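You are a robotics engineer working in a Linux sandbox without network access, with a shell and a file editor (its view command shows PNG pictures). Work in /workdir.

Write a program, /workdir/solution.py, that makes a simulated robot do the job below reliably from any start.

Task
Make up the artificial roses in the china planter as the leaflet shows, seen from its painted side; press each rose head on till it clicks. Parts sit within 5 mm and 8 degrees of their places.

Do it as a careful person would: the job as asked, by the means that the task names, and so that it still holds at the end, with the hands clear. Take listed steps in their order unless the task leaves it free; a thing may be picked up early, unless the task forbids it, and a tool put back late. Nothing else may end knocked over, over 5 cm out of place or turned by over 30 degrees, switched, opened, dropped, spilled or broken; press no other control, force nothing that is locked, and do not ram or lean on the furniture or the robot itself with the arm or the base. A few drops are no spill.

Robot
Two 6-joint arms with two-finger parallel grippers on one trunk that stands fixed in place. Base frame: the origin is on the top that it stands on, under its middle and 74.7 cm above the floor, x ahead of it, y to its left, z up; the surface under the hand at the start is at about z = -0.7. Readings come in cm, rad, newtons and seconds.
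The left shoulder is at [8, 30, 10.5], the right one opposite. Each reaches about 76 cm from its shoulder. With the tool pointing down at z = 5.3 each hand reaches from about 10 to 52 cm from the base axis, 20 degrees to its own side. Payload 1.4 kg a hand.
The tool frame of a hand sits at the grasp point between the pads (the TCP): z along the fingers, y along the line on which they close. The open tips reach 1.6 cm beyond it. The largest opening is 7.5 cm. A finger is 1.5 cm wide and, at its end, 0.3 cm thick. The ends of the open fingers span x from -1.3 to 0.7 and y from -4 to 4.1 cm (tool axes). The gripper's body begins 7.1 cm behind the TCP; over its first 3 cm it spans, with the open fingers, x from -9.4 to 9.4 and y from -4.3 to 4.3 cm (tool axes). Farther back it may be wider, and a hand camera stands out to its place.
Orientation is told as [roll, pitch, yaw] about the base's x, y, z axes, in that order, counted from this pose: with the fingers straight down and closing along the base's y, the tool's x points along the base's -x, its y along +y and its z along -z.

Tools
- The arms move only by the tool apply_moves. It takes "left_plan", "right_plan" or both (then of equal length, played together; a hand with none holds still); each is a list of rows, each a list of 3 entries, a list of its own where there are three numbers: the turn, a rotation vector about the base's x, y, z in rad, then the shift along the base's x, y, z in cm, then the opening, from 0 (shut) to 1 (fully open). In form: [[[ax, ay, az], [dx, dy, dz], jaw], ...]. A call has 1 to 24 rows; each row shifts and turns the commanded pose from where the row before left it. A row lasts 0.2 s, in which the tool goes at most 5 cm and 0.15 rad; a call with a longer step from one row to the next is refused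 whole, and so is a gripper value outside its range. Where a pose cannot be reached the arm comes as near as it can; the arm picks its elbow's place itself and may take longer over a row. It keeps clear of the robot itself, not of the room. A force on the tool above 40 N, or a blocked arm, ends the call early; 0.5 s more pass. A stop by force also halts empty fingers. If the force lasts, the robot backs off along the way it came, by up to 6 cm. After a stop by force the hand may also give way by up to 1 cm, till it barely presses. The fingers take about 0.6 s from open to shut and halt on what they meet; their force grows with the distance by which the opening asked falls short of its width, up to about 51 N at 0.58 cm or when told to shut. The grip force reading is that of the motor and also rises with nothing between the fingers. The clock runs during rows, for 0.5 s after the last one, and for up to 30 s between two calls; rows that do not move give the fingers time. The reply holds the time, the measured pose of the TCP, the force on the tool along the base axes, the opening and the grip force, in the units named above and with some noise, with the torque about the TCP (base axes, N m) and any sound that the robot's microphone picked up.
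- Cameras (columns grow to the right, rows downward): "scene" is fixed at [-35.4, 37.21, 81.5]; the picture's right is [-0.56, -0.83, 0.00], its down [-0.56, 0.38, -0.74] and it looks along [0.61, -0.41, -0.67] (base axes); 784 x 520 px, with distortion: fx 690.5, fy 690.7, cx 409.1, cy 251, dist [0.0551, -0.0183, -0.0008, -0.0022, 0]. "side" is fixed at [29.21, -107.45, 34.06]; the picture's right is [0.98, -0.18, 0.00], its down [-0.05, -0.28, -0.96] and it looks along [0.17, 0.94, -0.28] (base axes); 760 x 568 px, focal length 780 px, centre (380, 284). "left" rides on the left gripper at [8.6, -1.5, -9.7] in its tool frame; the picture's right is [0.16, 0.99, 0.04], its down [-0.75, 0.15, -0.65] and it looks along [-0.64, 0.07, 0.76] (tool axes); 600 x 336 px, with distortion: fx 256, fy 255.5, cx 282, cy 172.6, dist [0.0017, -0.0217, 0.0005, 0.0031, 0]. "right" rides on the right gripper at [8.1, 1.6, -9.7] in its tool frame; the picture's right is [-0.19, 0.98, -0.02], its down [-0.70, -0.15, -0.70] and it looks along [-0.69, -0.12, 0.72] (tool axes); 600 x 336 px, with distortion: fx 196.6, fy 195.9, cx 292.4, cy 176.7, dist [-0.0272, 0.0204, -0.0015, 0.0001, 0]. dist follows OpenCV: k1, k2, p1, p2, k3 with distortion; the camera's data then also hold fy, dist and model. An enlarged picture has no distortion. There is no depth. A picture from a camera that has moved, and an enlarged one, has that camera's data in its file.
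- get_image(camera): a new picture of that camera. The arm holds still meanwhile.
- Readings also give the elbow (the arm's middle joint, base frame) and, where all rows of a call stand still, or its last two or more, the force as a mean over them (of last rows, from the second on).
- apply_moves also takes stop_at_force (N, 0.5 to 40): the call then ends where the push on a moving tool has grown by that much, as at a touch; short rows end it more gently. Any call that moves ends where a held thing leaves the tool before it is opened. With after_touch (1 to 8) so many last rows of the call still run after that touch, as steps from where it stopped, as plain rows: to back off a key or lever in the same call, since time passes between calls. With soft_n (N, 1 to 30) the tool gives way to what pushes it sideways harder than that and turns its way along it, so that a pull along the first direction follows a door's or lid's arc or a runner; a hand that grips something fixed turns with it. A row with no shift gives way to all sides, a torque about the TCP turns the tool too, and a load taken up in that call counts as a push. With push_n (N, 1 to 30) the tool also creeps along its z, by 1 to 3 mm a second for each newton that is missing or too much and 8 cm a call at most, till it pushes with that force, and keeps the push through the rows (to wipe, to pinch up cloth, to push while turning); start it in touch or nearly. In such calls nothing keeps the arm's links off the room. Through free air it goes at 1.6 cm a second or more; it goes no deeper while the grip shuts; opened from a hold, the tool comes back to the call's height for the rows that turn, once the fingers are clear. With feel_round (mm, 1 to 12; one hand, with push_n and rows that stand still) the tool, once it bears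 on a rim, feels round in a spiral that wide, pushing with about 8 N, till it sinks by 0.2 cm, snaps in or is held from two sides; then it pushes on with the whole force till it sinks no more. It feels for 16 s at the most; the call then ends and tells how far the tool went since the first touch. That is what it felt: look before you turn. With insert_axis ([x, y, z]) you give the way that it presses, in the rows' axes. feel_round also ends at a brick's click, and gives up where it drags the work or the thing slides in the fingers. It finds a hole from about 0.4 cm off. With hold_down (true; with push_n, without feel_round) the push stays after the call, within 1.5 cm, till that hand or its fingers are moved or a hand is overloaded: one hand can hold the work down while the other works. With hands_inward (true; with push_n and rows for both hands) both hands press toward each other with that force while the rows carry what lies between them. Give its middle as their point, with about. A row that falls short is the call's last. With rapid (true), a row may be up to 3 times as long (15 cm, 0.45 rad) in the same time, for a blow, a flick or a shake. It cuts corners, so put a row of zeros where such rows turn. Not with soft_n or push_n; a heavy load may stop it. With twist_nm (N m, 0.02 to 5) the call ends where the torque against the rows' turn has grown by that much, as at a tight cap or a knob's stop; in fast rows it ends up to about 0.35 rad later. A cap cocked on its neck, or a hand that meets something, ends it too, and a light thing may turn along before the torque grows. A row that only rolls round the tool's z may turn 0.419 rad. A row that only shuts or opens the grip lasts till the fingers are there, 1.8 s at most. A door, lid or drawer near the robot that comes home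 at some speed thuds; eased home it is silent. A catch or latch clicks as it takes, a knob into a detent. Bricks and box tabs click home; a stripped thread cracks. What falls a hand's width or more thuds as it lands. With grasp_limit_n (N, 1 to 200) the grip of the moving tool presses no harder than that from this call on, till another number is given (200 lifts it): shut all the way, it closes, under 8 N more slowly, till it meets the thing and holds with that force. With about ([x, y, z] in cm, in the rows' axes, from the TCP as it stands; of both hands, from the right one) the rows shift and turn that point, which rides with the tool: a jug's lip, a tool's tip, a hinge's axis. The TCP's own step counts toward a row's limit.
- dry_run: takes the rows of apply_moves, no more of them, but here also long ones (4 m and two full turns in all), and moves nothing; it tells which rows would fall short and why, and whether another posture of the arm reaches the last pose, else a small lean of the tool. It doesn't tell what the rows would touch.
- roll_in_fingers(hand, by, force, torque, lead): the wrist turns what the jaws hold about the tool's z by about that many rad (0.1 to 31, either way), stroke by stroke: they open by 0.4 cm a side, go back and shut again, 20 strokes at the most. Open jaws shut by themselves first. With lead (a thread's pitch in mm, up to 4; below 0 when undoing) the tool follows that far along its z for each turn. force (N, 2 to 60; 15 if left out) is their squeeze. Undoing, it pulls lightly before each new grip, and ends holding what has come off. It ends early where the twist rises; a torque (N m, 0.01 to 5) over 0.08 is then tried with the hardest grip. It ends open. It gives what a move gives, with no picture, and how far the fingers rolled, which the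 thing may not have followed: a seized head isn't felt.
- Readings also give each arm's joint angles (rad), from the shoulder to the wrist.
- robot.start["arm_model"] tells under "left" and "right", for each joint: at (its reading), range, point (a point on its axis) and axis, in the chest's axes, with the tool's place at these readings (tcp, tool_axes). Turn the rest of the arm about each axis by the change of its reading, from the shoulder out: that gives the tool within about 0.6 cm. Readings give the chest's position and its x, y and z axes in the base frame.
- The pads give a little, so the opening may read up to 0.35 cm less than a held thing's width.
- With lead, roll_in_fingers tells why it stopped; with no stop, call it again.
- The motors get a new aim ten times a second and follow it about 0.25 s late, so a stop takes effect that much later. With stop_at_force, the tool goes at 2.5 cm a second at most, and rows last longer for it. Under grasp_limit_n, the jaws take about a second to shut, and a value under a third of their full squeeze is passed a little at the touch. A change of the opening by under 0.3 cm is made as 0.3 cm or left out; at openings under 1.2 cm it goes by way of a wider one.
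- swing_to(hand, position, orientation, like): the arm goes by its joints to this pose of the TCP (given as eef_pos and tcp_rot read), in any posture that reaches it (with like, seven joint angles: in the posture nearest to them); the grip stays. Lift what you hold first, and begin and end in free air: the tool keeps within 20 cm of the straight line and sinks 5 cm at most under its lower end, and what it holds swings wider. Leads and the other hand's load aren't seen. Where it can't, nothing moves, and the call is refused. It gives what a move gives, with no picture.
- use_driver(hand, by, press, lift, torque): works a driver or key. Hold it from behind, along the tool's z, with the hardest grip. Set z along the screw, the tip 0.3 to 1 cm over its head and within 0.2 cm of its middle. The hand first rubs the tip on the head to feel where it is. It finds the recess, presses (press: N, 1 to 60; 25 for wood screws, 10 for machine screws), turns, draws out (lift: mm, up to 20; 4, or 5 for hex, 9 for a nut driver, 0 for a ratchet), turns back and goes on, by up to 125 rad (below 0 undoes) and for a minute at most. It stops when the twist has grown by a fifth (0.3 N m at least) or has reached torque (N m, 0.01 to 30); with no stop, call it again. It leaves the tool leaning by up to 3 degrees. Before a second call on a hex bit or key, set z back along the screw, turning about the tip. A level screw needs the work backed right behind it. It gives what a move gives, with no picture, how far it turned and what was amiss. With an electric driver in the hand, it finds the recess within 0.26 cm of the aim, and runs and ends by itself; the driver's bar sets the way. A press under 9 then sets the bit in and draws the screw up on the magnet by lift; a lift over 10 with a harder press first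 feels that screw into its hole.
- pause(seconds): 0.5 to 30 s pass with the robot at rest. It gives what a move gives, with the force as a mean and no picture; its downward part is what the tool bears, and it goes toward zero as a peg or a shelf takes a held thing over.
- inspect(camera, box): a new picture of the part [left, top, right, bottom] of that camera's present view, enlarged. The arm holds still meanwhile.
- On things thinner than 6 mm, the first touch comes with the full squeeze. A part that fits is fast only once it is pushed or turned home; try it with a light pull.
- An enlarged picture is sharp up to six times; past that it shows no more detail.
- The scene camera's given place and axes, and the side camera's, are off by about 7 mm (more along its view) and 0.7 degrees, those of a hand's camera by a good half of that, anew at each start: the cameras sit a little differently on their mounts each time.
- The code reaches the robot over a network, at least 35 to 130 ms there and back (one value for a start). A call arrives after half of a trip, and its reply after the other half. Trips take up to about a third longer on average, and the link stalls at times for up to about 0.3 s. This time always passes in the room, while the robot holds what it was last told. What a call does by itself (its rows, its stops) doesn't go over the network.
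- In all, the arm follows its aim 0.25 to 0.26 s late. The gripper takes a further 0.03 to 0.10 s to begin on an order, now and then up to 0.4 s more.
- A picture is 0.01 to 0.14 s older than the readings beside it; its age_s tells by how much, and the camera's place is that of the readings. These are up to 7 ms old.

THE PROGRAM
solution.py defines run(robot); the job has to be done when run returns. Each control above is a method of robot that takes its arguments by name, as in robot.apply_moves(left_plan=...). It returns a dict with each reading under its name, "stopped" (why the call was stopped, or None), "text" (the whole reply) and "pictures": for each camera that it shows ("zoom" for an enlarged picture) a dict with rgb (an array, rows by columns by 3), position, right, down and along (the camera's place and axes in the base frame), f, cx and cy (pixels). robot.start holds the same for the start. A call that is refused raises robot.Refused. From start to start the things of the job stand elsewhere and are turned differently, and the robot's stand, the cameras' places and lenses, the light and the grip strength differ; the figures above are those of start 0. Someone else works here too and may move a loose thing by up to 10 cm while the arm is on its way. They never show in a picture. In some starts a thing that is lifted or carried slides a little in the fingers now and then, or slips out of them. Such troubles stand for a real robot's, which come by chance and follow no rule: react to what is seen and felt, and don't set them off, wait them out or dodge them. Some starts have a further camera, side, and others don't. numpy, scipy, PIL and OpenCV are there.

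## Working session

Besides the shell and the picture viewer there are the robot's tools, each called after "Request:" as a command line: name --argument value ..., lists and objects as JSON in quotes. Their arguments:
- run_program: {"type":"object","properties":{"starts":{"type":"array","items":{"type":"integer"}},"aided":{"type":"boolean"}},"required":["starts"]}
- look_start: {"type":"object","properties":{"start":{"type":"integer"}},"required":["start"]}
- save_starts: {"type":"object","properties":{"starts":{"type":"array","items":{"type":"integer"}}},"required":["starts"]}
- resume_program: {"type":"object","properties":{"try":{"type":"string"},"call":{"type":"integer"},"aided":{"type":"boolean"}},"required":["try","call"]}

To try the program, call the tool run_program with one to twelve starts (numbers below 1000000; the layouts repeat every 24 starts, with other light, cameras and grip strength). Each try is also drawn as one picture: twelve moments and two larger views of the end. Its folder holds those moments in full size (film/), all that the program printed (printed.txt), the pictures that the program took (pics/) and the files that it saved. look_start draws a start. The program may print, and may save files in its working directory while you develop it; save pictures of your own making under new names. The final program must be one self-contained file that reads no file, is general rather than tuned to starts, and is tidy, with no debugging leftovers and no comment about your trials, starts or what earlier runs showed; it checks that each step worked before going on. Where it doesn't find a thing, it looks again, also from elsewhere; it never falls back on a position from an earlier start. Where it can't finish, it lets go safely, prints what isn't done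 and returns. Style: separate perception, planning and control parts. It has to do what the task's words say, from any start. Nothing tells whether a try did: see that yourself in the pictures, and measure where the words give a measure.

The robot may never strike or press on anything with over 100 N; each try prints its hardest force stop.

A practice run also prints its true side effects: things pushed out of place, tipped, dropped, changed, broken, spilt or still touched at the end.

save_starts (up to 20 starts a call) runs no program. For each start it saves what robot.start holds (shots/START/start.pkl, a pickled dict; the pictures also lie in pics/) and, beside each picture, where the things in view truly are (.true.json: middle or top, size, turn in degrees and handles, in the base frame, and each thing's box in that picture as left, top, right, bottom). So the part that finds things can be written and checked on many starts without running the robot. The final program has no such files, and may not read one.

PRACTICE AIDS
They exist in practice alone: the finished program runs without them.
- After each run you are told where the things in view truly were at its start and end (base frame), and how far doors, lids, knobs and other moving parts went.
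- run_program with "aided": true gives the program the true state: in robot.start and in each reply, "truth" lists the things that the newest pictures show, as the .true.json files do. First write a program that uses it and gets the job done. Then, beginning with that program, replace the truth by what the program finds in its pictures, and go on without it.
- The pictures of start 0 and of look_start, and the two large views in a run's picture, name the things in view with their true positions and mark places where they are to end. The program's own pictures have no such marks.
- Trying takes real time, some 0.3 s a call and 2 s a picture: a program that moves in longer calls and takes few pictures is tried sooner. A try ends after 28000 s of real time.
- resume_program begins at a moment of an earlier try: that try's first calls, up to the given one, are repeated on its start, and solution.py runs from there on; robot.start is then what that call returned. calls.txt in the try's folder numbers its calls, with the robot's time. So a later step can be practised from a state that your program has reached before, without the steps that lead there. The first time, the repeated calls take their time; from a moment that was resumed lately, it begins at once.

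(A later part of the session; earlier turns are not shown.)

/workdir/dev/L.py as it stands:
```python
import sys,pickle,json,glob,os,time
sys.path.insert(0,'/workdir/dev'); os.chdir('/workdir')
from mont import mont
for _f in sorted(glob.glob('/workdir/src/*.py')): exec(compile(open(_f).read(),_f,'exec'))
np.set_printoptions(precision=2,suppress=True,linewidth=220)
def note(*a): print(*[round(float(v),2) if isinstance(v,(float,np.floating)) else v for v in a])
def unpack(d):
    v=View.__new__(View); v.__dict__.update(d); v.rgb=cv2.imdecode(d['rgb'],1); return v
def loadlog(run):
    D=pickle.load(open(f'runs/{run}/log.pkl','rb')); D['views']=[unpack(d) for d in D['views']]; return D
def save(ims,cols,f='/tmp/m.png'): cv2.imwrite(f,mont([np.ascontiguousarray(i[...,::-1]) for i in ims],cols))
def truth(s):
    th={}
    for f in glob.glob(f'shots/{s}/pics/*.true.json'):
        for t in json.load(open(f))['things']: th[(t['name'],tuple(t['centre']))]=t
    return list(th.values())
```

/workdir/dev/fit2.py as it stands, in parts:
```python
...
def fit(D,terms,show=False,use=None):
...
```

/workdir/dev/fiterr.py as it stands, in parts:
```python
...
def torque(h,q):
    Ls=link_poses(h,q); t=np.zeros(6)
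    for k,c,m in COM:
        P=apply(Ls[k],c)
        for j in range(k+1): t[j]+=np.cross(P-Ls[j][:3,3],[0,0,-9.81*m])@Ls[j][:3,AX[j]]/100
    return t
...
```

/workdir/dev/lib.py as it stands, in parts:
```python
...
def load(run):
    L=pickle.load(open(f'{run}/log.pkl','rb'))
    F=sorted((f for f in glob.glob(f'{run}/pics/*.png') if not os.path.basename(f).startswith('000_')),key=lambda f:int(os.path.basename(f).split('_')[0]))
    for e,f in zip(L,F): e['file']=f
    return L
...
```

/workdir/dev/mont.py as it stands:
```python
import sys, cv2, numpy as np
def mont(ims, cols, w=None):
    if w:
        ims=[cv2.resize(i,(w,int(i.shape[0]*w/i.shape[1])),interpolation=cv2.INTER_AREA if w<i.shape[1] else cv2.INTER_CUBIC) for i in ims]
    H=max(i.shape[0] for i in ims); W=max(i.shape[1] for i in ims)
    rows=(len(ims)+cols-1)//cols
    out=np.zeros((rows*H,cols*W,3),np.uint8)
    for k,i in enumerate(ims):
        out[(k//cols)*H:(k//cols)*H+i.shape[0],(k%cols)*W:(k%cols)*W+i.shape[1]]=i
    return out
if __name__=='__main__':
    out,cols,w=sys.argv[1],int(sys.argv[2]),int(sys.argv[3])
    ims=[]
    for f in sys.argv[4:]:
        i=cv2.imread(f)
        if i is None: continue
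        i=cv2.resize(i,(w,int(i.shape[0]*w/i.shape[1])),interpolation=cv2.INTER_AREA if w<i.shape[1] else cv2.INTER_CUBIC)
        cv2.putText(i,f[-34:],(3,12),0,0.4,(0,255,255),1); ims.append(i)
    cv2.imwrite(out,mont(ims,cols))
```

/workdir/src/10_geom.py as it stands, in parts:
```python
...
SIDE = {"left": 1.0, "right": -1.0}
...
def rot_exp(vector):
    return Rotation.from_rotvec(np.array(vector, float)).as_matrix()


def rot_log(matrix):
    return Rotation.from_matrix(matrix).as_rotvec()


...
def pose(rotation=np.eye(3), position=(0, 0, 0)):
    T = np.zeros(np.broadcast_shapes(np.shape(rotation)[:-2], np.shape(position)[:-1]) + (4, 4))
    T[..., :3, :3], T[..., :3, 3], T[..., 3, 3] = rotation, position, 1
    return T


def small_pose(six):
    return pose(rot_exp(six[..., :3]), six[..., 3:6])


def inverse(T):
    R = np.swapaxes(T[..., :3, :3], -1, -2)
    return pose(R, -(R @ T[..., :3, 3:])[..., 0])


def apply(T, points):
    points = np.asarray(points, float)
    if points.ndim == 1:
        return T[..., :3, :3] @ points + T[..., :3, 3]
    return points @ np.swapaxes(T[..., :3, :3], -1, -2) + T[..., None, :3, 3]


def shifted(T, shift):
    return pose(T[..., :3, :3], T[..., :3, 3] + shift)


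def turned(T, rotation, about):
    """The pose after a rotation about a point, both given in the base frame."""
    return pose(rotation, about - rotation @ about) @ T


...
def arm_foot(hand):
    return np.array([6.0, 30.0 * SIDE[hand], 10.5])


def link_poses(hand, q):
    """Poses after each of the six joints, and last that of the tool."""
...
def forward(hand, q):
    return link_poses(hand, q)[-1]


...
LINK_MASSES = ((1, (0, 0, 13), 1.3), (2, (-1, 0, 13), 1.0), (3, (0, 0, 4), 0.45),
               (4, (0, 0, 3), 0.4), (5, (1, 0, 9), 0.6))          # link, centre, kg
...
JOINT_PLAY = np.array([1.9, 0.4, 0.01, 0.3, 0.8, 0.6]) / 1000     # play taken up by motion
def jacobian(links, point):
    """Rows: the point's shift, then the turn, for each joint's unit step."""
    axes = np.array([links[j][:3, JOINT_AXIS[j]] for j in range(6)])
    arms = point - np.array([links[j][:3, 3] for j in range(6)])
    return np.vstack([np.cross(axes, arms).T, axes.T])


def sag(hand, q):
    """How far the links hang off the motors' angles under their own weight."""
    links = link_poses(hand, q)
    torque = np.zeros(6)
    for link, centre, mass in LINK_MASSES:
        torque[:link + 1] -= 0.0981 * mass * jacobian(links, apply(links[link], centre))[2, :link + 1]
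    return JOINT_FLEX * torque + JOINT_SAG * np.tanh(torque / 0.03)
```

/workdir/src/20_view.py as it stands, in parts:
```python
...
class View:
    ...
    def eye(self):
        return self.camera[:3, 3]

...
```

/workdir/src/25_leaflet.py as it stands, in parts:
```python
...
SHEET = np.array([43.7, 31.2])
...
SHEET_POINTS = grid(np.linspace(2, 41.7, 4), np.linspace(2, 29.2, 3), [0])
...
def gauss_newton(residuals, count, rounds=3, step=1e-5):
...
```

```bash
cd /workdir && cat > /tmp/b.py <<'E'
__name__='x'
exec(open('dev/fit2.py').read())
for s in (5,13,8):
    D=pickle.load(open(f'runs/025_start{s}/log.pkl','rb')); print(s,len(D['P']),[(t['centre'],t['size'],t['yaw']) for t in D['T'] if 'leaflet' in t['name']])
    fit(D,['off','he','bl'],True)
    fit(D,['off','he','bl','bt'],True)
    x,idx=fit(D,['off','he','bl','geo'],True)
    for h in SIDE: print(h,(x[idx[h,'geo']].reshape(6,6)*[1000,1000,1000,1,1,1]))
E
python3 /tmp/b.py
```

```text
5 56 []
['off', 'he', 'bl'] 1.56 sheet [ 62.3  -17.99  13.24] 45.04
    ('left', 'off') [46.94  0.62  5.5  40.05 -3.42 -1.68]
    ('left', 'he') [ 3.67  5.55  3.67  0.31 -0.13  0.51]
    ('right', 'off') [ 47.11  -2.15 -10.34 -70.48   6.41  -6.25]
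    ('right', 'he') [ 2.56 -3.24 -2.27 -0.02 -0.17  0.47]
['off', 'he', 'bl', 'bt'] 1.41 sheet [ 61.8  -19.73  13.3 ] 45.18
    ('left', 'off') [ 16.97   6.03 -12.41  50.9   -3.39  -2.16]
    ('left', 'he') [ 4.21  5.44  3.61  0.29 -0.04  0.5 ]
    ('left', 'bt') [ 0.82  0.08 -0.36]
    ('right', 'off') [ 18.54  -2.55   2.83 -82.41   6.17  -6.05]
    ('right', 'he') [ 2.25 -3.54 -2.6  -0.03 -0.29  0.44]
    ('right', 'bt') [-0.99 -0.17  0.52]
['off', 'he', 'bl', 'geo'] 1.22 sheet [ 62.14 -17.93  13.29] 44.93
    ('left', 'off') [48.4   0.59 -3.44 46.98 -2.41 -3.28]
    ('left', 'he') [1.68 1.82 1.05 0.11 0.03 0.17]
    ('right', 'off') [ 52.06  -3.01  -4.11 -71.94   8.08  -8.35]
    ('right', 'he') [ 1.48 -0.93 -0.76  0.   -0.03  0.13]
left [[ 2.24  0.34  1.34  0.16 -0.   -0.4 ]
 [-1.5   0.02 -1.92  0.01 -0.   -0.1 ]
 [ 1.18 -0.1  -1.2  -0.14 -0.   -0.12]
 [-0.06  1.3   0.06  0.01 -0.   -0.09]
 [-0.07 -1.73 -0.09  0.01  0.03  0.17]
 [-4.13  2.83 -0.09 -0.18  0.2   0.17]]
right [[ 4.97 -0.41  1.45  0.16  0.04  0.41]
 [-1.4  -0.08 -3.6   0.    0.04 -0.21]
 [ 1.96 -0.11 -3.    0.19  0.04 -0.21]
 [ 0.1  -2.   -0.08  0.02  0.04 -0.24]
 [ 0.22 -1.91 -0.23  0.02  0.08  0.19]
 [ 1.58  2.41 -0.23 -0.08 -0.02  0.19]]
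13 55 [([57.9, 22.1, 13.7], [44.6, 20.4, 28.2], -82.0)]
['off', 'he', 'bl'] 1.76 sheet [54.11 23.86 13.5 ] 44.22
    ('left', 'off') [43.9  11.02 -3.62 73.32 20.95 14.42]
    ('left', 'he') [-7.38  2.78  2.79 -0.04  0.31  0.  ]
    ('right', 'off') [ 39.04  -4.58  -6.46 -36.18 -15.63  -1.88]
    ('right', 'he') [ 0.59  3.48  0.48  0.44  0.23 -0.88]
['off', 'he', 'bl', 'bt'] 1.72 sheet [54.78 22.79 13.44] 44.38
    ('left', 'off') [ 20.29  15.27 -12.59  77.73  21.    13.82]
    ('left', 'he') [-7.35  2.87  3.08 -0.09  0.31 -0.05]
    ('left', 'bt') [ 0.7   0.12 -0.18]
    ('right', 'off') [ 16.86  -2.86  -0.45 -43.38 -15.44  -1.88]
    ('right', 'he') [ 0.57  3.44  0.34  0.46  0.12 -0.88]
    ('right', 'bt') [-0.73 -0.22  0.27]
['off', 'he', 'bl', 'geo'] 1.42 sheet [53.94 23.8  13.2 ] 44.07
    ('left', 'off') [43.33  7.78  4.4  69.45 15.05 12.25]
    ('left', 'he') [-1.69  1.21  1.47 -0.06  0.12  0.01]
    ('right', 'off') [ 38.57  -4.17  -4.9  -35.14 -11.47  -2.79]
    ('right', 'he') [-0.46  0.9  -0.31  0.2   0.01 -0.25]
left [[-8.88  0.3   1.2   0.08 -0.13 -0.1 ]
 [-5.89  0.22  0.67  0.01 -0.12 -0.26]
 [-0.19  0.12  6.57 -0.18 -0.12 -0.14]
 [ 0.78  1.93  7.11  0.04 -0.12 -0.02]
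 [ 0.42 -5.62  0.34  0.04  0.06 -0.1 ]
 [-4.17 -2.62  0.34 -0.18 -0.06 -0.1 ]]
right [[-1.32 -0.2   1.07  0.06 -0.01  0.11]
 [ 1.75 -0.12  1.86  0.   -0.01 -0.19]
 [ 0.18 -0.14  3.32  0.08 -0.01 -0.25]
 [-0.29 -0.98  0.87 -0.05 -0.01  0.03]
 [-0.32 -0.31 -0.08 -0.05 -0.05 -0.26]
 [-2.03  0.91 -0.08  0.2   0.38 -0.26]]
8 54 []
['off', 'he', 'bl'] 1.24 sheet [59.49 -1.37 12.2 ] 42.71
    ('left', 'off') [-13.93   9.02  -3.42 -72.56   9.95  -1.47]
    ('left', 'he') [-1.38 -0.95 -3.18  0.36 -0.01  1.08]
    ('right', 'off') [ -7.33   5.93  -1.75 -30.8   31.94   9.52]
    ('right', 'he') [ 4.82 -4.97 -4.77  0.13 -0.49 -0.66]
['off', 'he', 'bl', 'bt'] 1.24 sheet [59.49 -0.66 12.18] 42.7
    ('left', 'off') [ -1.74   8.47  -1.75 -73.58   9.95  -1.39]
    ('left', 'he') [-1.41 -0.95 -3.2   0.36 -0.03  1.08]
    ('left', 'bt') [-0.37  0.05  0.02]
    ('right', 'off') [  4.62   5.69  -2.87 -29.67  31.95   9.44]
    ('right', 'he') [ 4.88 -4.95 -4.76  0.13 -0.46 -0.67]
    ('right', 'bt') [ 0.37  0.08 -0.08]
['off', 'he', 'bl', 'geo'] 1.11 sheet [59.51 -1.37 12.25] 42.71
    ('left', 'off') [-20.66  11.3   -9.91 -67.38   9.32  -2.53]
    ('left', 'he') [ 0.65 -0.23 -1.1   0.14  0.06  0.34]
    ('right', 'off') [ -6.36   4.25  -3.84 -25.56  30.49   8.4 ]
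    ('right', 'he') [ 1.41 -1.74 -1.61  0.06 -0.2  -0.2 ]
left [[ 0.47  0.22 -0.57 -0.08 -0.02  0.11]
 [-1.79  0.31  6.56  0.06 -0.02 -0.18]
 [-4.   -0.28  1.59  0.16 -0.02  0.08]
 [ 0.33 -1.87  4.14  0.04 -0.02 -0.25]
 [ 0.26  0.02 -0.07  0.04 -0.03  0.32]
 [ 0.98 -1.8  -0.07 -0.39  0.3   0.32]]
right [[-1.87  0.21 -0.18 -0.09 -0.02 -0.12]
 [-0.15  0.12  0.73  0.02 -0.02  0.  ]
 [ 1.86 -0.11  0.43  0.06 -0.02  0.1 ]
 [ 0.9  -0.71  1.09 -0.02 -0.02 -0.06]
 [ 0.85 -2.57  0.23 -0.02  0.07 -0.06]
 [ 3.75  5.18  0.23  0.41  0.16 -0.06]]
```

```bash
cd /workdir && cat > dev/fit2.py <<'E'
exec(open('dev/L.py').read())
N={'off':[.008]*3+[.06]*3,'he':[.007]*3+[.4]*3,'bl':[.001],'bt':[2.]*3,'bs':[.3]*3,'br':[.01]*3,'tr':[.06]*3,'wr':[.06]*3,'sag':[1.]*6,'geo':([.01]*3+[.5]*3)*6,'tt':[2.]*3,'sc':[.02]*6,'sq':[.02]*6,'bl6':[.002]*6,'len':[.3]*3,'gs':[.004]*6}
HOME=np.array([0,.44,1.31,1.39,0,0])
def torques(hand,q):
    links = link_poses(hand, q); torque = np.zeros(6)
    for link, centre, mass in LINK_MASSES:
        torque[:link + 1] -= 0.0981 * mass * jacobian(links, apply(links[link], centre))[2, :link + 1]
    return torque
def fit(D,terms,show=False,use=None,comp=(0,0,0,1,1,1)):
    hands=np.array([p[0] for p in D['P']]); Q=np.array([p[1] for p in D['P']]); PL=np.array([p[2] for p in D['P']]); SG=np.array([sag(p[0],p[1]) for p in D['P']]); TQ=np.array([torques(p[0],p[1]) for p in D['P']])
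    idx={};n=7;sig=[.1]*3+[8.]*3+[.1]
    for h in SIDE:
        for t in terms: idx[h,t]=slice(n,n+len(N[t])); n+=len(N[t]); sig+=N[t]
    mid=np.r_[SHEET/2,0]
    def err(x):
        M=np.array(D['seen']); M[:,:3,3]*=1+x[6]; R=np.zeros((len(M),6))
        for h in SIDE:
            g=lambda t:x[idx[h,t]] if (h,t) in idx else np.zeros(len(N[t])); o=hands==h
            dq=Q[o]-Q[o].mean(0)
            q=Q[o]+g('off')+SG[o]*(1+g('sag'))-PL[o]*(JOINT_PLAY+np.r_[g('bl'),np.zeros(5)]+g('bl6'))+dq*g('sc')+dq**2*g('sq')+g('gs')*np.tanh(TQ[o]/.03)
            if 'geo' in terms or 'len' in terms:
                Ls=link_poses(h,q); G=g('geo').reshape(6,6).copy(); T=Ls[0]; G[1:4,5]+=g('len')
                for k in range(6): T=T@small_pose(G[k])@inverse(Ls[k])@Ls[k+1]
            else: T=forward(h,q)
            c=(forward(h,HOME)-forward(h,HOME+g('off')*comp))[:3,3]
            T=shifted(turned(T,rot_exp(g('br')),arm_foot(h)),g('bt')+g('bs')+c); T=pose(rot_exp(g('wr'))@T[:,:3,:3]@rot_exp(g('tr')),T[:,:3,3])@pose(position=g('tt'))
            m=inverse(D['sheet']@small_pose(x[:6]))@T@D['mounts'][h]@small_pose(g('he'))@M[o]
            R[o]=np.c_[rot_log(m[:,:3,:3])/.002,(apply(m,mid)-mid)/.08]
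        return R
    u=np.ones(len(Q),bool) if use is None else use
    x=gauss_newton(lambda x:np.r_[err(x)[u].ravel(),x/np.array(sig)],n)
    print(terms[3:],comp,round(float(np.sqrt((err(x)**2).mean())),2),np.sqrt((err(x)**2).mean(0)),'sheet',apply(D['sheet']@small_pose(x[:6]),mid*(1+x[6])),round(43.7*(1+x[6]),2))
    if show:
        for k,s in idx.items():
            if k[1] not in('geo','bl'): print('   ',k,x[s]*np.where(np.array(N[k[1]])<.1,1000,1))
    return x,idx,err(x)
E
cat > /tmp/b.py <<'E'
exec(open('dev/fit2.py').read())
for s in (5,13,8):
    D=pickle.load(open(f'runs/025_start{s}/log.pkl','rb')); print(s,len(D['P']),[(t['centre'],t['size'],t['yaw']) for t in truth(s) if 'leaflet' in t['name']])
    B=['off','he','bl']
    fit(D,B); fit(D,B,comp=(0,0,0,1,0,0)); fit(D,B,comp=(1,)*6); fit(D,B+['bt'],True,comp=(0,)*6)
    for t in ('bs','br','sc','bl6','len','sag','gs','geo'): fit(D,B+['bs',t] if t!='bs' else B+[t],comp=(0,0,0,1,0,0))
    fit(D,B+['bs','sc','sq'],comp=(0,0,0,1,0,0))
E
python3 /tmp/b.py
```

```text
5 56 [([63.3, -20.7, 13.5], [45.3, 20.8, 28.6], -92.0)]
[] (0, 0, 0, 1, 1, 1) 1.45 [1.37 1.25 1.32 1.07 1.78 1.79] sheet [ 60.97 -20.7   13.27] 45.05
[] (0, 0, 0, 1, 0, 0) 1.45 [1.37 1.24 1.32 1.06 1.76 1.78] sheet [ 61.01 -20.76  13.26] 45.08
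[] (1, 1, 1, 1, 1, 1) 1.47 [1.39 1.22 1.3  1.06 1.82 1.86] sheet [ 60.92 -20.6   13.18] 45.05
['bt'] (0, 0, 0, 0, 0, 0) 1.41 [1.41 1.21 1.3  0.96 1.72 1.71] sheet [ 61.45 -20.64  13.3 ] 45.18
    ('left', 'off') [ -0.13   5.55 -11.13  50.14  -3.37  -2.16]
    ('left', 'he') [ 4.18  5.45  3.63  0.29 -0.04  0.49]
    ('left', 'bt') [ 1.34  0.09 -0.34]
    ('right', 'off') [  1.43  -2.52   2.59 -82.19   6.18  -6.05]
    ('right', 'he') [ 2.25 -3.54 -2.6  -0.03 -0.29  0.45]
    ('right', 'bt') [-1.51 -0.11  0.51]
['bs'] (0, 0, 0, 1, 0, 0) 1.41 [1.41 1.21 1.3  0.96 1.72 1.71] sheet [ 61.08 -20.78  13.23] 45.17
['bs', 'br'] (0, 0, 0, 1, 0, 0) 1.37 [1.3  1.05 1.32 0.96 1.7  1.73] sheet [ 61.05 -20.87  13.23] 45.18
['bs', 'sc'] (0, 0, 0, 1, 0, 0) 1.26 [1.18 1.16 1.14 1.02 1.5  1.5 ] sheet [ 60.84 -20.75  13.26] 45.1
['bs', 'bl6'] (0, 0, 0, 1, 0, 0) 1.38 [1.37 1.16 1.3  0.99 1.62 1.69] sheet [ 61.11 -20.78  13.25] 45.19
['bs', 'len'] (0, 0, 0, 1, 0, 0) 1.39 [1.4  1.2  1.31 0.98 1.61 1.69] sheet [ 60.53 -20.6   13.2 ] 44.72
['bs', 'sag'] (0, 0, 0, 1, 0, 0) 1.34 [1.29 1.02 1.25 1.03 1.59 1.73] sheet [ 60.91 -20.73  13.18] 45.11
['bs', 'gs'] (0, 0, 0, 1, 0, 0) 1.38 [1.39 1.11 1.31 0.99 1.62 1.73] sheet [ 61.07 -20.76  13.2 ] 45.17
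['bs', 'geo'] (0, 0, 0, 1, 0, 0) 1.22 [1.16 1.13 1.32 0.94 1.27 1.44] sheet [ 60.51 -20.63  13.29] 44.7
['bs', 'sc', 'sq'] (0, 0, 0, 1, 0, 0) 1.21 [1.2  1.11 1.09 1.02 1.32 1.45] sheet [ 60.82 -20.75  13.26] 45.09
13 55 []
[] (0, 0, 0, 1, 1, 1) 1.73 [1.28 1.65 1.86 2.11 1.82 1.53] sheet [55.76 21.7  13.19] 44.46
[] (0, 0, 0, 1, 0, 0) 1.74 [1.28 1.69 1.84 2.18 1.74 1.57] sheet [55.64 21.53 13.33] 44.24
[] (1, 1, 1, 1, 1, 1) 1.73 [1.34 1.69 1.8  2.17 1.78 1.52] sheet [55.53 21.95 13.3 ] 44.43
['bt'] (0, 0, 0, 0, 0, 0) 1.72 [1.31 1.67 1.82 2.14 1.75 1.51] sheet [55.14 21.94 13.42] 44.37
    ('left', 'off') [  2.37  14.35 -10.26  76.29  21.    13.76]
    ('left', 'he') [-7.34  2.89  3.09 -0.09  0.31 -0.06]
    ('left', 'bt') [ 1.22  0.13 -0.16]
    ('right', 'off') [ -1.    -2.85  -0.49 -43.32 -15.43  -1.88]
    ('right', 'he') [ 0.57  3.44  0.33  0.46  0.12 -0.88]
    ('right', 'bt') [-1.29 -0.17  0.25]
['bs'] (0, 0, 0, 1, 0, 0) 1.72 [1.31 1.67 1.82 2.14 1.75 1.51] sheet [55.62 21.82 13.26] 44.37
['bs', 'br'] (0, 0, 0, 1, 0, 0) 1.61 [0.99 1.64 1.54 2.14 1.65 1.5 ] sheet [55.67 21.84 13.29] 44.4
['bs', 'sc'] (0, 0, 0, 1, 0, 0) 1.65 [1.25 1.65 1.6  2.06 1.71 1.53] sheet [55.58 21.83 13.3 ] 44.36
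['bs', 'bl6'] (0, 0, 0, 1, 0, 0) 1.7 [1.27 1.67 1.75 2.15 1.75 1.51] sheet [55.6  21.84 13.25] 44.37
['bs', 'len'] (0, 0, 0, 1, 0, 0) 1.69 [1.31 1.66 1.81 2.   1.64 1.61] sheet [55.2  21.53 13.13] 43.88
['bs', 'sag'] (0, 0, 0, 1, 0, 0) 1.69 [1.27 1.72 1.74 2.1  1.69 1.52] sheet [55.67 21.79 13.29] 44.37
['bs', 'gs'] (0, 0, 0, 1, 0, 0) 1.7 [1.23 1.68 1.81 2.13 1.72 1.51] sheet [55.61 21.83 13.25] 44.38
['bs', 'geo'] (0, 0, 0, 1, 0, 0) 1.42 [1.1  1.37 1.36 1.75 1.49 1.36] sheet [54.92 21.56 13.06] 43.71
['bs', 'sc', 'sq'] (0, 0, 0, 1, 0, 0) 1.61 [1.16 1.6  1.59 2.01 1.58 1.59] sheet [55.59 21.81 13.29] 44.36
8 54 [([59.8, -2.0, 13.1], [44.3, 20.3, 28.0], -123.0)]
[] (0, 0, 0, 1, 1, 1) 1.25 [1.2  1.24 1.2  0.99 1.43 1.38] sheet [58.17 -0.12 12.45] 42.63
[] (0, 0, 0, 1, 0, 0) 1.24 [1.21 1.21 1.21 0.98 1.36 1.42] sheet [58.25 -0.44 12.38] 42.72
[] (1, 1, 1, 1, 1, 1) 1.25 [1.21 1.22 1.2  1.04 1.39 1.4 ] sheet [58.17 -0.37 12.58] 42.68
['bt'] (0, 0, 0, 0, 0, 0) 1.24 [1.2  1.22 1.21 0.97 1.37 1.41] sheet [59.48 -0.74 12.18] 42.7
    ('left', 'off') [ -3.1    8.17  -1.29 -73.76   9.97  -1.39]
    ('left', 'he') [-1.41 -0.96 -3.2   0.36 -0.03  1.08]
    ('left', 'bt') [-0.33  0.04  0.02]
    ('right', 'off') [  3.21   5.33  -2.3  -29.89  31.97   9.4 ]
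    ('right', 'he') [ 4.9  -4.94 -4.76  0.13 -0.46 -0.67]
    ('right', 'bt') [ 0.33  0.09 -0.08]
['bs'] (0, 0, 0, 1, 0, 0) 1.24 [1.2  1.22 1.21 0.97 1.37 1.41] sheet [58.23 -0.66 12.4 ] 42.7
['bs', 'br'] (0, 0, 0, 1, 0, 0) 1.23 [1.19 1.21 1.19 0.97 1.37 1.4 ] sheet [58.22 -0.58 12.38] 42.69
['bs', 'sc'] (0, 0, 0, 1, 0, 0) 1.2 [1.12 1.15 1.2  0.99 1.25 1.43] sheet [58.17 -0.64 12.42] 42.66
['bs', 'bl6'] (0, 0, 0, 1, 0, 0) 1.19 [1.15 1.21 1.24 0.94 1.22 1.34] sheet [58.22 -0.63 12.37] 42.67
['bs', 'len'] (0, 0, 0, 1, 0, 0) 1.21 [1.19 1.23 1.21 0.96 1.29 1.35] sheet [58.04 -0.65 12.37] 42.54
['bs', 'sag'] (0, 0, 0, 1, 0, 0) 1.17 [1.06 1.13 1.2  1.01 1.22 1.38] sheet [58.21 -0.69 12.43] 42.69
['bs', 'gs'] (0, 0, 0, 1, 0, 0) 1.21 [1.17 1.17 1.23 0.96 1.31 1.4 ] sheet [58.22 -0.66 12.42] 42.7
['bs', 'geo'] (0, 0, 0, 1, 0, 0) 1.1 [1.23 1.   1.02 0.78 1.33 1.17] sheet [58.   -0.54 12.41] 42.41
['bs', 'sc', 'sq'] (0, 0, 0, 1, 0, 0) 1.16 [1.08 1.12 1.18 1.   1.16 1.38] sheet [58.2  -0.67 12.4 ] 42.66
```

```bash
cd /workdir && cat > /tmp/b.py <<'E'
exec(open('dev/fit2.py').read())
for s in (13,):
    D=pickle.load(open(f'runs/025_start{s}/log.pkl','rb'))
    B=['off','he','bl']
    x,idx,E=fit(D,B+['bs'])
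    for p,e,m in zip(D['P'],E,D['seen']):
        c=apply(m,np.r_[SHEET/2,0]); R=m[:3,:3]
        print(p[0][0],p[3],p[1],p[2].round(0),c.round(0),(R@e[:3]*2).round(0),(R@e[3:]*.8).round(1))
E
python3 /tmp/b.py
```

```text
['bs'] (0, 0, 0, 1, 1, 1) 1.72 [1.31 1.67 1.82 2.14 1.75 1.51] sheet [55.62 21.85 13.25] 44.38
l 0 [ 0.46 -0.06  1.44  1.23  0.04  0.63] [ 1.  1. -1. -1.  1.  1.] [-24.   3.  33.] [ 1. -1.  4.] [-0.5  0.7  0.3]
l 0 [ 0.58 -0.13  1.55  1.33  0.93  0.96] [ 1. -1.  1.  1.  1.  1.] [  5. -12.  35.] [4. 2. 0.] [ 1.4 -0.7 -0.9]
l 0 [ 0.8  -0.46  1.62  1.19  0.29  0.7 ] [ 1. -1.  1. -1. -1. -1.] [-29.  -8.  38.] [-0. -3.  5.] [-1.2  0.9 -0.5]
l 0 [ 1.05 -0.38  1.59  1.43  0.56  1.02] [ 1.  1. -1.  1.  1.  1.] [-23.  -8.  45.] [ 1. -1.  5.] [-0.2  0.8 -0.1]
l 0 [ 0.95 -0.55  1.82  1.02  1.02  1.46] [-1. -1.  1. -1.  1.  1.] [-14. -18.  40.] [ 2. -8. -2.] [-3.   0.7 -0.6]
l 0 [ 0.26 -0.21  1.35  1.43  0.47  1.89] [-1.  1. -1.  1. -1.  1.] [  7. -14.  36.] [-3. -8. -3.] [-1.8  0.4  1.1]
l 0 [-0.46 -0.46  1.41  1.33 -0.01  0.07] [-1. -1.  1. -1. -1. -1.] [ 15. -13.  41.] [ 2. -2.  1.] [-0.7  0.6  0. ]
l 0 [-0.75 -0.4   1.69  1.26 -0.77 -0.06] [-1.  1.  1. -1. -1. -1.] [-5. -8. 40.] [ 0. -4. -2.] [-2.   0.9 -0.6]
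l 0 [-1.03 -0.68  1.77  1.3  -0.01 -0.15] [-1. -1.  1.  1.  1. -1.] [35.  3. 37.] [-3.  1. -3.] [ 2.6  1.9 -0.9]
l 0 [-1.32 -0.48  1.77  1.15 -0.86 -0.4 ] [-1.  1.  1. -1. -1. -1.] [ 17. -18.  38.] [ 3. -2. -6.] [-1.6 -1.2 -0.5]
l 0 [-1.23 -0.58  2.    0.8  -0.91 -1.59] [ 1. -1.  1. -1. -1. -1.] [11. -3. 46.] [-2.  4.  2.] [ 1.2  0.9 -0.7]
l 0 [-0.34 -0.26  1.45  1.36 -0.21 -1.45] [ 1.  1. -1.  1.  1.  1.] [ -9. -11.  34.] [-4. -0.  3.] [-0.9  0.6 -0. ]
l 0 [-1.13  0.41  0.92  1.11 -0.97 -1.12] [-1.  1. -1. -1. -1.  1.] [27. -7. 36.] [ 1.  0. -1.] [-0.1 -1.9 -1.8]
l 0 [-1.25  0.36  1.    1.38 -0.75 -1.53] [-1. -1.  1.  1.  1. -1.] [18.  5. 48.] [-0. -1. -1.] [-0.8 -0.8 -1.4]
r 0 [ 0.27 -0.38  1.51  1.41 -0.03  0.09] [ 1.  1.  1.  1. -1.  1.] [ 42. -15.  46.] [-4. -2. -2.] [-0.8  0.2  0.7]
r 0 [ 0.53 -0.66  1.87  1.32 -0.74 -1.01] [ 1. -1.  1. -1. -1. -1.] [-34. -24.  47.] [ 3.  0. -3.] [ 0.4 -0.3  0. ]
r 0 [ 0.83 -0.54  1.58  1.14 -0.03 -0.86] [ 1.  1. -1. -1.  1.  1.] [ -1. -33.  52.] [ 1.  1. -2.] [ 0.8 -0.3  0. ]
r 0 [ 1.08 -0.35  1.68  1.18  0.13 -1.16] [ 1.  1.  1.  1.  1. -1.] [-21. -25.  44.] [ 3.  1. -2.] [ 0.1 -0.7 -0.4]
r 0 [ 1.37 -0.44  1.78  1.13  0.82 -0.64] [ 1. -1.  1. -1.  1.  1.] [  5. -16.  59.] [1. 0. 1.] [ 0.8 -0.7  0.1]
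r 0 [ 1.3  -0.43  1.99  0.57  0.82 -0.56] [-1.  1.  1. -1.  1.  1.] [ 14. -23.  47.] [-0. -1.  1.] [ 0.3 -0.4 -0. ]
r 0 [ 1.42 -0.56  1.91  0.75  0.57  0.77] [ 1. -1. -1.  1. -1.  1.] [ -3. -27.  54.] [-0.  2. -2.] [-0.6 -0.5  0. ]
r 0 [1.29 0.05 1.37 1.18 0.35 1.51] [-1.  1. -1.  1. -1.  1.] [19. -8. 49.] [ 2.  5. -2.] [ 0.6 -2.3 -2.1]
r 0 [ 1.07 -0.03  1.3   1.38  0.33  1.18] [-1. -1. -1.  1. -1. -1.] [ 25. -14.  44.] [-1.  0.  1.] [-0.8  0.5  0.5]
r 0 [ 0.95 -0.31  1.52  1.12 -0.72  0.09] [-1. -1.  1. -1. -1. -1.] [-40.   1.  48.] [ 1. -0. -4.] [-0.8 -0.  -0.3]
r 0 [ 0.9   0.38  0.99  1.   -0.71  0.07] [-1.  1. -1. -1.  1. -1.] [-29.   1.  32.] [ 1.  4. -1.] [ 0.3 -0.1  0.9]
r 0 [1.37 0.56 0.54 1.29 0.41 0.61] [ 1.  1. -1.  1.  1.  1.] [-16. -13.  46.] [-1.  2. -0.] [0.  0.1 0. ]
r 0 [-0.31 -0.38  1.77  1.16 -0.77 -0.56] [-1. -1.  1. -1. -1. -1.] [ 31. -26.  52.] [-2. -2. -1.] [0.1 0.9 0.2]
r 0 [-0.38 -0.59  1.79  1.29 -0.66 -0.87] [-1. -1.  1.  1.  1. -1.] [ 34. -18.  60.] [-3. -2.  1.] [0.7 2.  0.4]
l 1 [ 0.79 -0.26  1.48  1.41  0.23  0.83] [1. 1. 1. 1. 1. 1.] [-27.   1.  42.] [1. 0. 4.] [-0.   0.5 -0.3]
l 1 [ 0.3  -0.44  2.08  1.23  0.82  1.46] [-1. -1.  1. -1.  1.  1.] [22. -1. 29.] [ 4. -2. -6.] [ 0.  -1.2 -0.6]
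l 1 [ 1.39 -0.57  2.06  1.16  1.    1.33] [ 1. -1. -1. -1. -1.  1.] [-24. -13.  42.] [ 0. -2.  7.] [1.4 0.8 0. ]
l 1 [-0.63 -0.32  1.6   1.38 -0.56  0.57] [-1.  1. -1.  1. -1. -1.] [ 6. -2. 41.] [-0. -5. -3.] [-1.5  1.8 -0.1]
l 1 [-0.94 -0.6   1.75  1.37 -0.32  0.37] [-1. -1.  1. -1.  1. -1.] [ 23. -10.  38.] [-0. -5. -2.] [-0.4  0.9  0.5]
l 1 [-1.05 -0.5   1.47  1.17 -0.37 -0.75] [-1.  1. -1. -1. -1. -1.] [27. -6. 43.] [-1. -0. -1.] [0.4 1.6 0.7]
l 1 [-1.05 -0.48  1.79  0.71 -0.24 -0.86] [-1.  1.  1. -1.  1. -1.] [31.  9. 38.] [-0.  0. -1.] [ 0.5 -0.  -0.3]
l 1 [-0.57 -0.4   1.86  1.08 -0.49 -1.55] [ 1.  1.  1.  1. -1. -1.] [-10.  -9.  31.] [-3. -0.  4.] [-0.3 -0.1 -0.6]
l 1 [-0.57 -0.56  1.96  1.32 -1.1  -0.48] [ 1. -1.  1.  1. -1.  1.] [-27.  -1.  30.] [2. 1. 1.] [-0.8  0.5 -1.1]
l 1 [-1.06 -0.45  2.32  1.   -1.32 -0.6 ] [-1.  1.  1. -1. -1. -1.] [-8. -7. 38.] [ 8. 25.  1.] [ 9.3 -6.3 10. ]
l 1 [-0.97 -0.24  2.36  0.22 -1.08 -1.58] [ 1.  1.  1. -1.  1. -1.] [-2. -4. 34.] [-3.  3.  3.] [ 0.7  0.2 -1.4]
l 1 [-1.23  0.55  1.05  1.21 -0.59 -1.16] [-1.  1. -1.  1.  1.  1.] [28. 13. 41.] [ 1. -2. -2.] [-1.4 -1.6 -0.9]
l 1 [-0.48  0.45  0.68  1.28 -0.55 -1.06] [ 1. -1. -1.  1.  1.  1.] [ 10. -10.  24.] [-4.  1.  3.] [-0.  -0.8  0.3]
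r 1 [-0.29 -0.55  1.76  1.32 -0.23 -0.67] [-1.  1.  1. -1. -1. -1.] [51.  1. 52.] [-3. -3.  2.] [-0.4  2.6  0.9]
r 1 [-0.39 -0.42  2.17  1.43 -1.34 -1.36] [-1.  1.  1.  1. -1. -1.] [ -4. -31.  56.] [ 0. -2.  0.] [ 0.7  0.4 -1.1]
r 1 [-1.   -0.46  2.15  1.29 -0.91 -1.4 ] [-1. -1. -1. -1.  1. -1.] [ 50. -12.  59.] [-1. -1. -0.] [0.6 0.6 0.2]
r 1 [ 0.53 -0.2   2.14  0.56 -1.18 -0.71] [ 1.  1. -1. -1. -1.  1.] [-34.  -6.  34.] [ 4.  0. -2.] [ 0.1 -0.7  0. ]
r 1 [ 0.85 -0.7   2.19  0.65 -0.95 -0.02] [ 1. -1.  1.  1.  1.  1.] [-46.   2.  41.] [ 5.  1. -4.] [-0.  -1.1 -0.1]
r 1 [ 0.93 -0.55  1.94  0.97 -0.    1.09] [ 1.  1. -1.  1.  1.  1.] [ 20. -13.  54.] [-2.  3. -2.] [-0.3 -0.   0.2]
r 1 [ 1.03 -0.53  1.89  1.38  0.26  0.94] [ 1.  1. -1.  1.  1. -1.] [38. -2. 51.] [-3. -1.  0.] [-0.3  0.7  0.4]
r 1 [ 1.34 -0.25  1.95  1.25  0.83  1.1 ] [ 1.  1.  1. -1.  1.  1.] [35. -5. 44.] [-1. -2.  1.] [-0.4  0.4  0.7]
r 1 [ 1.43  0.11  1.4   1.21  0.03 -0.  ] [ 1.  1. -1. -1. -1. -1.] [-36.   3.  44.] [1. 2. 1.] [ 0.4 -0.8  0.4]
r 1 [ 1.15  0.14  0.79  1.45  0.26 -0.57] [-1.  1. -1.  1.  1. -1.] [ -6. -30.  45.] [ 1. -3. -1.] [-1.4 -0.8 -0.8]
r 1 [ 0.68 -0.03  1.28  1.43 -0.23 -1.32] [-1. -1.  1. -1. -1. -1.] [-20. -16.  46.] [ 0.  0. -1.] [0.3 0.5 0.1]
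r 1 [ 0.64 -0.31  1.25  1.35 -0.16 -0.15] [-1. -1. -1. -1.  1.  1.] [  6. -28.  56.] [-2. -2. -2.] [-0.7  0.4  0.1]
r 1 [ 1.12 -0.22  1.9   0.64  0.31 -0.89] [ 1.  1.  1. -1.  1. -1.] [-10. -19.  42.] [ 0. -1. -1.] [-0.2  0.2 -0.2]
r 1 [ 1.46 -0.03  2.12 -0.09  0.86  1.09] [ 1.  1.  1. -1.  1.  1.] [ -1. -17.  45.] [ 1.  4. -1.] [ 0.1 -0.6 -0.4]
```

```bash
cd /workdir && cat > dev/fit3.py <<'E'
exec(open('dev/L.py').read())
N={'off':[.008]*3+[.06]*3,'he':[.007]*3+[.4]*3,'bl':[.001],'bs':[.3]*3,'f':[.01],'c':[.01]*2,'k':[.01],'a':[.005],'p':[.003]*2,'sc':[.02]*6,'geo':([.01]*3+[.5]*3)*6,'sag':[1.]*6,'br':[.01]*3,'bl6':[.002]*6}
HOME=np.array([0,.44,1.31,1.39,0,0])
def fit(D,terms,show=False,use=None):
    hands=np.array([p[0] for p in D['P']]); Q=np.array([p[1] for p in D['P']]); PL=np.array([p[2] for p in D['P']]); SG=np.array([sag(p[0],p[1]) for p in D['P']])
    idx={};n=7;sig=[.1]*3+[8.]*3+[.1]
    for h in SIDE:
        for t in terms: idx[h,t]=slice(n,n+len(N[t])); n+=len(N[t]); sig+=N[t]
    mid=np.r_[SHEET/2,0]; M0=np.array(D['seen'])
    # linear response of the sheet pose (about its middle) to pixel shifts
    def px(M):
        P=apply(M,SHEET_POINTS); return P[...,:2]/P[...,2:]
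    U=px(M0); C=pose(position=mid)
    J=np.stack([(px(M0@C@small_pose(1e-5*d)@inverse(C))-U).reshape(len(U),-1)/1e-5 for d in np.eye(6)],-1); Ji=np.linalg.pinv(J)
    def err(x):
        R=np.zeros((len(M0),6))
        for h in SIDE:
            g=lambda t:x[idx[h,t]] if (h,t) in idx else np.zeros(len(N[t])); o=hands==h
            u=U[o]; r2=(u*u).sum(-1,keepdims=True); du=u*g('f')+g('c')+u*r2*g('k')+u*[1,-1]*g('a')+r2*g('p')+2*u*(u@g('p'))[...,None]
            M=M0[o]@C@small_pose((Ji[o]@du.reshape(len(u),-1,1))[...,0])@inverse(C); M[:,:3,3]*=1+x[6]
            dq=Q[o]-Q[o].mean(0)
            q=Q[o]+g('off')+SG[o]*(1+g('sag'))-PL[o]*(JOINT_PLAY+np.r_[g('bl'),np.zeros(5)]+g('bl6'))+dq*g('sc')
            if 'geo' in terms:
                Ls=link_poses(h,q); G=g('geo').reshape(6,6).copy(); T=Ls[0]
                for k in range(6): T=T@small_pose(G[k])@inverse(Ls[k])@Ls[k+1]
            else: T=forward(h,q)
            c=(forward(h,HOME)-forward(h,HOME+g('off')*[0,0,0,1,1,1]))[:3,3]
            T=shifted(turned(T,rot_exp(g('br')),arm_foot(h)),g('bs')+c)
            m=inverse(D['sheet']@small_pose(x[:6]))@T@D['mounts'][h]@small_pose(g('he'))@M
            R[o]=np.c_[rot_log(m[:,:3,:3])/.002,(apply(m,mid)-mid)/.08]
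        return R
    w=np.ones((len(Q),1))
    for _ in range(2):
        x=gauss_newton(lambda x:np.r_[(w*err(x)).ravel(),x/np.array(sig)],n); e=np.sqrt((err(x)**2).mean(1,keepdims=True)); w=1.*(e<4)
    E=err(x)[w[:,0]>0]
    print(terms[4:],len(E),round(float(np.sqrt((E**2).mean())),2),np.sqrt((E**2).mean(0)),'sheet',apply(D['sheet']@small_pose(x[:6]),mid*(1+x[6])),round(43.7*(1+x[6]),2))
    if show:
        for h in SIDE: print('   ',h,{k[1]:(x[s]*np.where(np.array(N[k[1]])<.1,1000,1)).round(1).tolist() for k,s in idx.items() if k[0]==h and k[1] not in('geo','bl')})
    return x,idx,err(x)
E
cat > /tmp/b.py <<'E'
exec(open('dev/fit3.py').read())
for s in (5,13,8):
    D=pickle.load(open(f'runs/025_start{s}/log.pkl','rb')); print(s)
    B=['off','he','bl','bs']
    for t in ([],['f'],['c'],['k'],['f','c'],['f','c','k','a','p'],['f','c','k','sc'],['f','c','k','geo'],['f','c','k','sag','bl6']): fit(D,B+t,len(t) in(2,5))
E
python3 /tmp/b.py
```

```text
5
[] 56 1.41 [1.41 1.21 1.3  0.96 1.72 1.71] sheet [ 61.08 -20.74  13.23] 45.17
['f'] 56 1.4 [1.39 1.19 1.3  0.96 1.71 1.71] sheet [ 61.08 -20.73  13.23] 45.18
['c'] 56 1.4 [1.36 1.23 1.31 0.97 1.71 1.68] sheet [ 61.1  -20.75  13.24] 45.19
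['k'] 56 1.41 [1.38 1.22 1.3  0.96 1.71 1.72] sheet [ 61.08 -20.74  13.23] 45.18
['f', 'c'] 56 1.39 [1.33 1.22 1.31 0.97 1.69 1.69] sheet [ 61.1  -20.74  13.24] 45.19
    left {'off': [-2.6, 5.7, -11.6, 50.4, -3.4, -2.3], 'he': [4.1, 5.0, 3.6, 0.3, -0.0, 0.4], 'bs': [-0.1, 0.2, -0.2], 'f': [-1.6], 'c': [0.1, -0.3]}
    right {'off': [-1.5, -2.2, 1.9, -81.8, 6.3, -5.8], 'he': [2.8, -3.7, -2.8, -0.1, -0.3, 0.5], 'bs': [0.1, -0.2, 0.2], 'f': [0.3], 'c': [1.9, 0.5]}
['f', 'c', 'k', 'a', 'p'] 56 1.37 [1.28 1.13 1.29 0.99 1.66 1.7 ] sheet [ 61.09 -20.76  13.22] 45.18
    left {'off': [-3.1, 6.1, -11.7, 50.5, -3.3, -2.6], 'he': [2.7, 4.9, 4.1, 0.2, 0.0, 0.4], 'bs': [-0.1, 0.2, -0.1], 'f': [-2.4], 'c': [1.4, -2.4], 'k': [-0.4], 'a': [0.6], 'p': [0.2, -0.5]}
    right {'off': [-1.5, -2.5, 2.4, -82.0, 6.2, -4.2], 'he': [2.5, -6.0, -4.3, -0.2, -0.3, 0.5], 'bs': [0.1, -0.2, 0.2], 'f': [1.1], 'c': [5.7, 1.2], 'k': [0.3], 'a': [0.7], 'p': [1.1, -0.2]}
['f', 'c', 'k', 'sc'] 56 1.22 [1.03 1.08 1.15 0.99 1.46 1.52] sheet [ 60.88 -20.75  13.24] 45.18
['f', 'c', 'k', 'geo'] 56 1.2 [1.06 1.08 1.31 0.92 1.26 1.46] sheet [ 60.35 -20.52  13.26] 44.57
['f', 'c', 'k', 'sag', 'bl6'] 56 1.29 [1.19 1.   1.28 1.   1.47 1.66] sheet [ 60.93 -20.69  13.19] 45.12
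    left {'off': [-2.8, 1.9, 3.7, 45.6, -3.5, -2.9], 'he': [4.2, 5.1, 3.5, 0.3, -0.0, 0.4], 'bs': [-0.1, 0.1, -0.1], 'f': [-2.4], 'c': [0.1, -0.5], 'k': [-0.3], 'sag': [0.0, 0.4, -1.8, 0.3, 0.1, -1.2], 'bl6': [0.5, 0.6, -0.1, -0.1, 0.1, 0.4]}
    right {'off': [-0.5, -5.9, 9.8, -83.1, 6.8, -5.1], 'he': [3.3, -3.7, -2.9, -0.1, -0.2, 0.5], 'bs': [0.1, -0.1, 0.1], 'f': [0.5], 'c': [1.1, 0.4], 'k': [0.1], 'sag': [-0.0, 0.6, -1.0, 0.0, -0.1, -0.2], 'bl6': [-0.3, 0.1, -0.7, 0.5, -0.8, 0.3]}
13
[] 54 1.04 [1.2  0.91 1.4  0.86 1.09 0.61] sheet [55.63 21.83 13.08] 44.38
['f'] 54 1.04 [1.19 0.9  1.4  0.86 1.1  0.61] sheet [55.63 21.83 13.09] 44.38
['c'] 54 1.04 [1.2  0.91 1.39 0.85 1.08 0.61] sheet [55.62 21.83 13.09] 44.37
['k'] 54 1.02 [1.2  0.86 1.34 0.84 1.1  0.61] sheet [55.63 21.81 13.1 ] 44.37
['f', 'c'] 54 1.03 [1.19 0.9  1.39 0.85 1.08 0.61] sheet [55.62 21.83 13.1 ] 44.37
    left {'off': [0.4, 10.9, -2.5, 71.6, 21.7, 14.0], 'he': [-6.6, 3.7, 3.4, -0.1, 0.1, 0.1], 'bs': [-0.1, -0.1, 0.2], 'f': [0.3], 'c': [0.1, -0.0]}
    right {'off': [-3.8, -2.8, -0.6, -43.2, -15.6, -2.2], 'he': [0.0, 3.5, 0.7, 0.5, 0.1, -0.9], 'bs': [0.1, 0.1, -0.2], 'f': [-1.0], 'c': [-0.7, -1.1]}
['f', 'c', 'k', 'a', 'p'] 54 0.95 [1.05 0.9  1.11 0.81 1.11 0.6 ] sheet [55.63 21.83 13.12] 44.38
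    left {'off': [0.7, 10.2, -2.2, 71.5, 21.6, 12.6], 'he': [-2.2, 5.8, 4.2, 0.0, 0.0, 0.1], 'bs': [-0.1, -0.1, 0.2], 'f': [-2.2], 'c': [-4.8, 5.7], 'k': [-0.5], 'a': [-0.6], 'p': [-1.1, 1.5]}
    right {'off': [-4.1, -2.7, -1.3, -42.9, -15.7, -1.1], 'he': [-2.5, 1.4, -0.3, 0.4, 0.2, -0.9], 'bs': [0.1, 0.1, -0.2], 'f': [0.5], 'c': [3.8, -4.1], 'k': [0.7], 'a': [-0.2], 'p': [1.0, -0.8]}
['f', 'c', 'k', 'sc'] 54 0.91 [0.94 0.83 1.11 0.9  0.92 0.73] sheet [55.55 21.84 13.17] 44.39
['f', 'c', 'k', 'geo'] 54 0.91 [1.06 0.78 1.13 0.79 0.95 0.6 ] sheet [55.52 21.83 13.11] 44.23
['f', 'c', 'k', 'sag', 'bl6'] 54 0.94 [0.99 0.86 1.2  0.88 0.94 0.66] sheet [55.55 21.85 13.11] 44.36
    left {'off': [1.3, 11.6, 0.3, 67.9, 22.1, 14.5], 'he': [-6.2, 3.7, 3.5, -0.1, 0.2, -0.0], 'bs': [-0.1, -0.1, 0.2], 'f': [-2.0], 'c': [0.8, -1.4], 'k': [-0.4], 'sag': [-0.0, -0.3, -0.0, 0.2, -0.5, 0.3], 'bl6': [0.4, 0.4, 0.9, -0.2, -0.4, 0.5]}
    right {'off': [-3.7, -3.3, 5.3, -43.5, -16.1, -2.4], 'he': [-0.2, 3.1, 0.6, 0.5, 0.1, -0.8], 'bs': [0.1, 0.1, -0.2], 'f': [1.1], 'c': [0.0, -0.6], 'k': [0.9], 'sag': [-0.0, -0.0, -1.0, -0.0, 0.1, -0.5], 'bl6': [0.1, -0.2, -0.2, 0.2, 0.1, -1.0]}
8
[] 53 1.11 [0.93 1.18 1.05 0.96 1.15 1.31] sheet [58.25 -0.34 12.38] 42.71
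['f'] 53 1.09 [0.91 1.18 1.01 0.95 1.16 1.29] sheet [58.25 -0.33 12.4 ] 42.71
['c'] 53 1.1 [0.96 1.15 1.05 0.96 1.12 1.29] sheet [58.26 -0.35 12.4 ] 42.7
['k'] 53 1.1 [0.92 1.16 1.05 0.97 1.15 1.3 ] sheet [58.25 -0.33 12.39] 42.72
['f', 'c'] 53 1.08 [0.93 1.17 1.01 0.94 1.12 1.26] sheet [58.26 -0.34 12.42] 42.7
    left {'off': [0.0, 8.9, -4.1, -71.4, 9.9, -1.3], 'he': [-2.2, -1.5, -3.4, 0.4, -0.0, 1.0], 'bs': [0.1, 0.1, -0.0], 'f': [-1.7], 'c': [-0.5, -1.6]}
    right {'off': [5.3, 4.9, -1.9, -30.0, 31.9, 9.7], 'he': [4.7, -5.3, -5.4, 0.1, -0.4, -0.6], 'bs': [-0.1, -0.1, 0.0], 'f': [1.8], 'c': [0.9, -0.6]}
['f', 'c', 'k', 'a', 'p'] 54 1.18 [1.14 1.09 1.16 0.96 1.29 1.41] sheet [58.24 -0.36 12.41] 42.68
    left {'off': [-0.2, 7.9, -1.6, -73.7, 10.0, -2.6], 'he': [-1.3, -0.2, -2.5, 0.4, -0.2, 1.1], 'bs': [0.1, 0.1, -0.0], 'f': [-1.6], 'c': [-2.3, 2.0], 'k': [-0.0], 'a': [1.4], 'p': [-0.5, 0.4]}
    right {'off': [5.1, 4.4, -1.7, -29.8, 31.8, 10.0], 'he': [4.0, -6.2, -5.6, 0.1, -0.4, -0.6], 'bs': [-0.1, -0.1, 0.0], 'f': [2.7], 'c': [3.0, -1.2], 'k': [0.5], 'a': [-0.2], 'p': [0.5, -0.2]}
['f', 'c', 'k', 'sc'] 54 1.16 [1.12 1.1  1.15 0.95 1.21 1.39] sheet [58.19 -0.33 12.45] 42.68
['f', 'c', 'k', 'geo'] 54 1.07 [1.21 0.93 1.03 0.73 1.3  1.14] sheet [57.8  -0.21 12.42] 42.25
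['f', 'c', 'k', 'sag', 'bl6'] 54 1.08 [0.93 1.08 1.21 0.97 1.01 1.27] sheet [58.19 -0.34 12.49] 42.62
    left {'off': [-1.0, 6.0, -9.4, -69.6, 9.8, -2.0], 'he': [-1.0, -1.1, -3.0, 0.4, 0.1, 1.0], 'bs': [0.1, 0.1, -0.1], 'f': [-1.7], 'c': [0.2, -1.6], 'k': [0.0], 'sag': [-0.0, 0.3, 1.3, -0.6, -0.7, 0.0], 'bl6': [-0.4, 1.1, 1.3, 1.0, 1.0, -0.5]}
    right {'off': [5.3, 1.9, 0.8, -30.8, 31.7, 9.2], 'he': [4.7, -5.4, -5.2, 0.1, -0.4, -0.5], 'bs': [-0.1, -0.1, 0.1], 'f': [2.4], 'c': [1.1, -0.3], 'k': [0.3], 'sag': [-0.0, 0.3, -0.2, 0.2, -0.1, -0.6], 'bl6': [0.4, 0.2, 0.3, 0.5, 0.5, 0.5]}
```

```bash
cd /workdir
cat > /tmp/a.py <<'E'
exec(open('dev/L.py').read())
D=loadlog('024_start3')
save([v.rgb for v in D['views']],3)
for t in truth(3): print(t['name'],t['centre'],t['size'],t['yaw'])
E
python3 /tmp/a.py
```

```text
china planter [40.7, -20.7, 2.5] [28.5, 7.0, 6.2] -82.0
stem block [26.8, -23.5, 2.7] [27.0, 5.5, 6.6] 82.0
short flower stem [37.9, 15.5, 6.3] [0.7, 0.7, 12.6] -77.0
medium flower stem [39.8, 6.7, 8.1] [1.2, 1.2, 16.2] -77.0
leaf pair [18.9, -6.4, 0.4] [3.1, 11.9, 2.0] -80.0
long flower stem [36.6, 19.8, 9.9] [1.2, 1.2, 19.8] -77.0
leaf pair [21.5, 25.2, 0.4] [3.1, 11.9, 2.0] -69.0
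medium flower stem [40.8, 2.4, 8.1] [1.2, 1.2, 16.2] -77.0
leaf pair [49.7, -10.3, 0.4] [3.1, 11.9, 2.0] -153.0
short flower stem [38.8, 11.1, 6.3] [0.7, 0.7, 12.6] -77.0
blue rose head [48.3, -40.1, 2.3] [5.1, 5.1, 3.7] -7.0
pink rose head [23.3, -41.8, 1.2] [5.1, 5.1, 3.7] -22.0
red rose head [31.0, -66.0, 1.2] [5.1, 5.1, 3.7] 122.0
yellow rose head [65.9, -42.6, 1.2] [5.1, 5.1, 3.7] 86.0
white rose head [27.1, -53.4, 1.2] [5.1, 5.1, 3.7] 47.0
```

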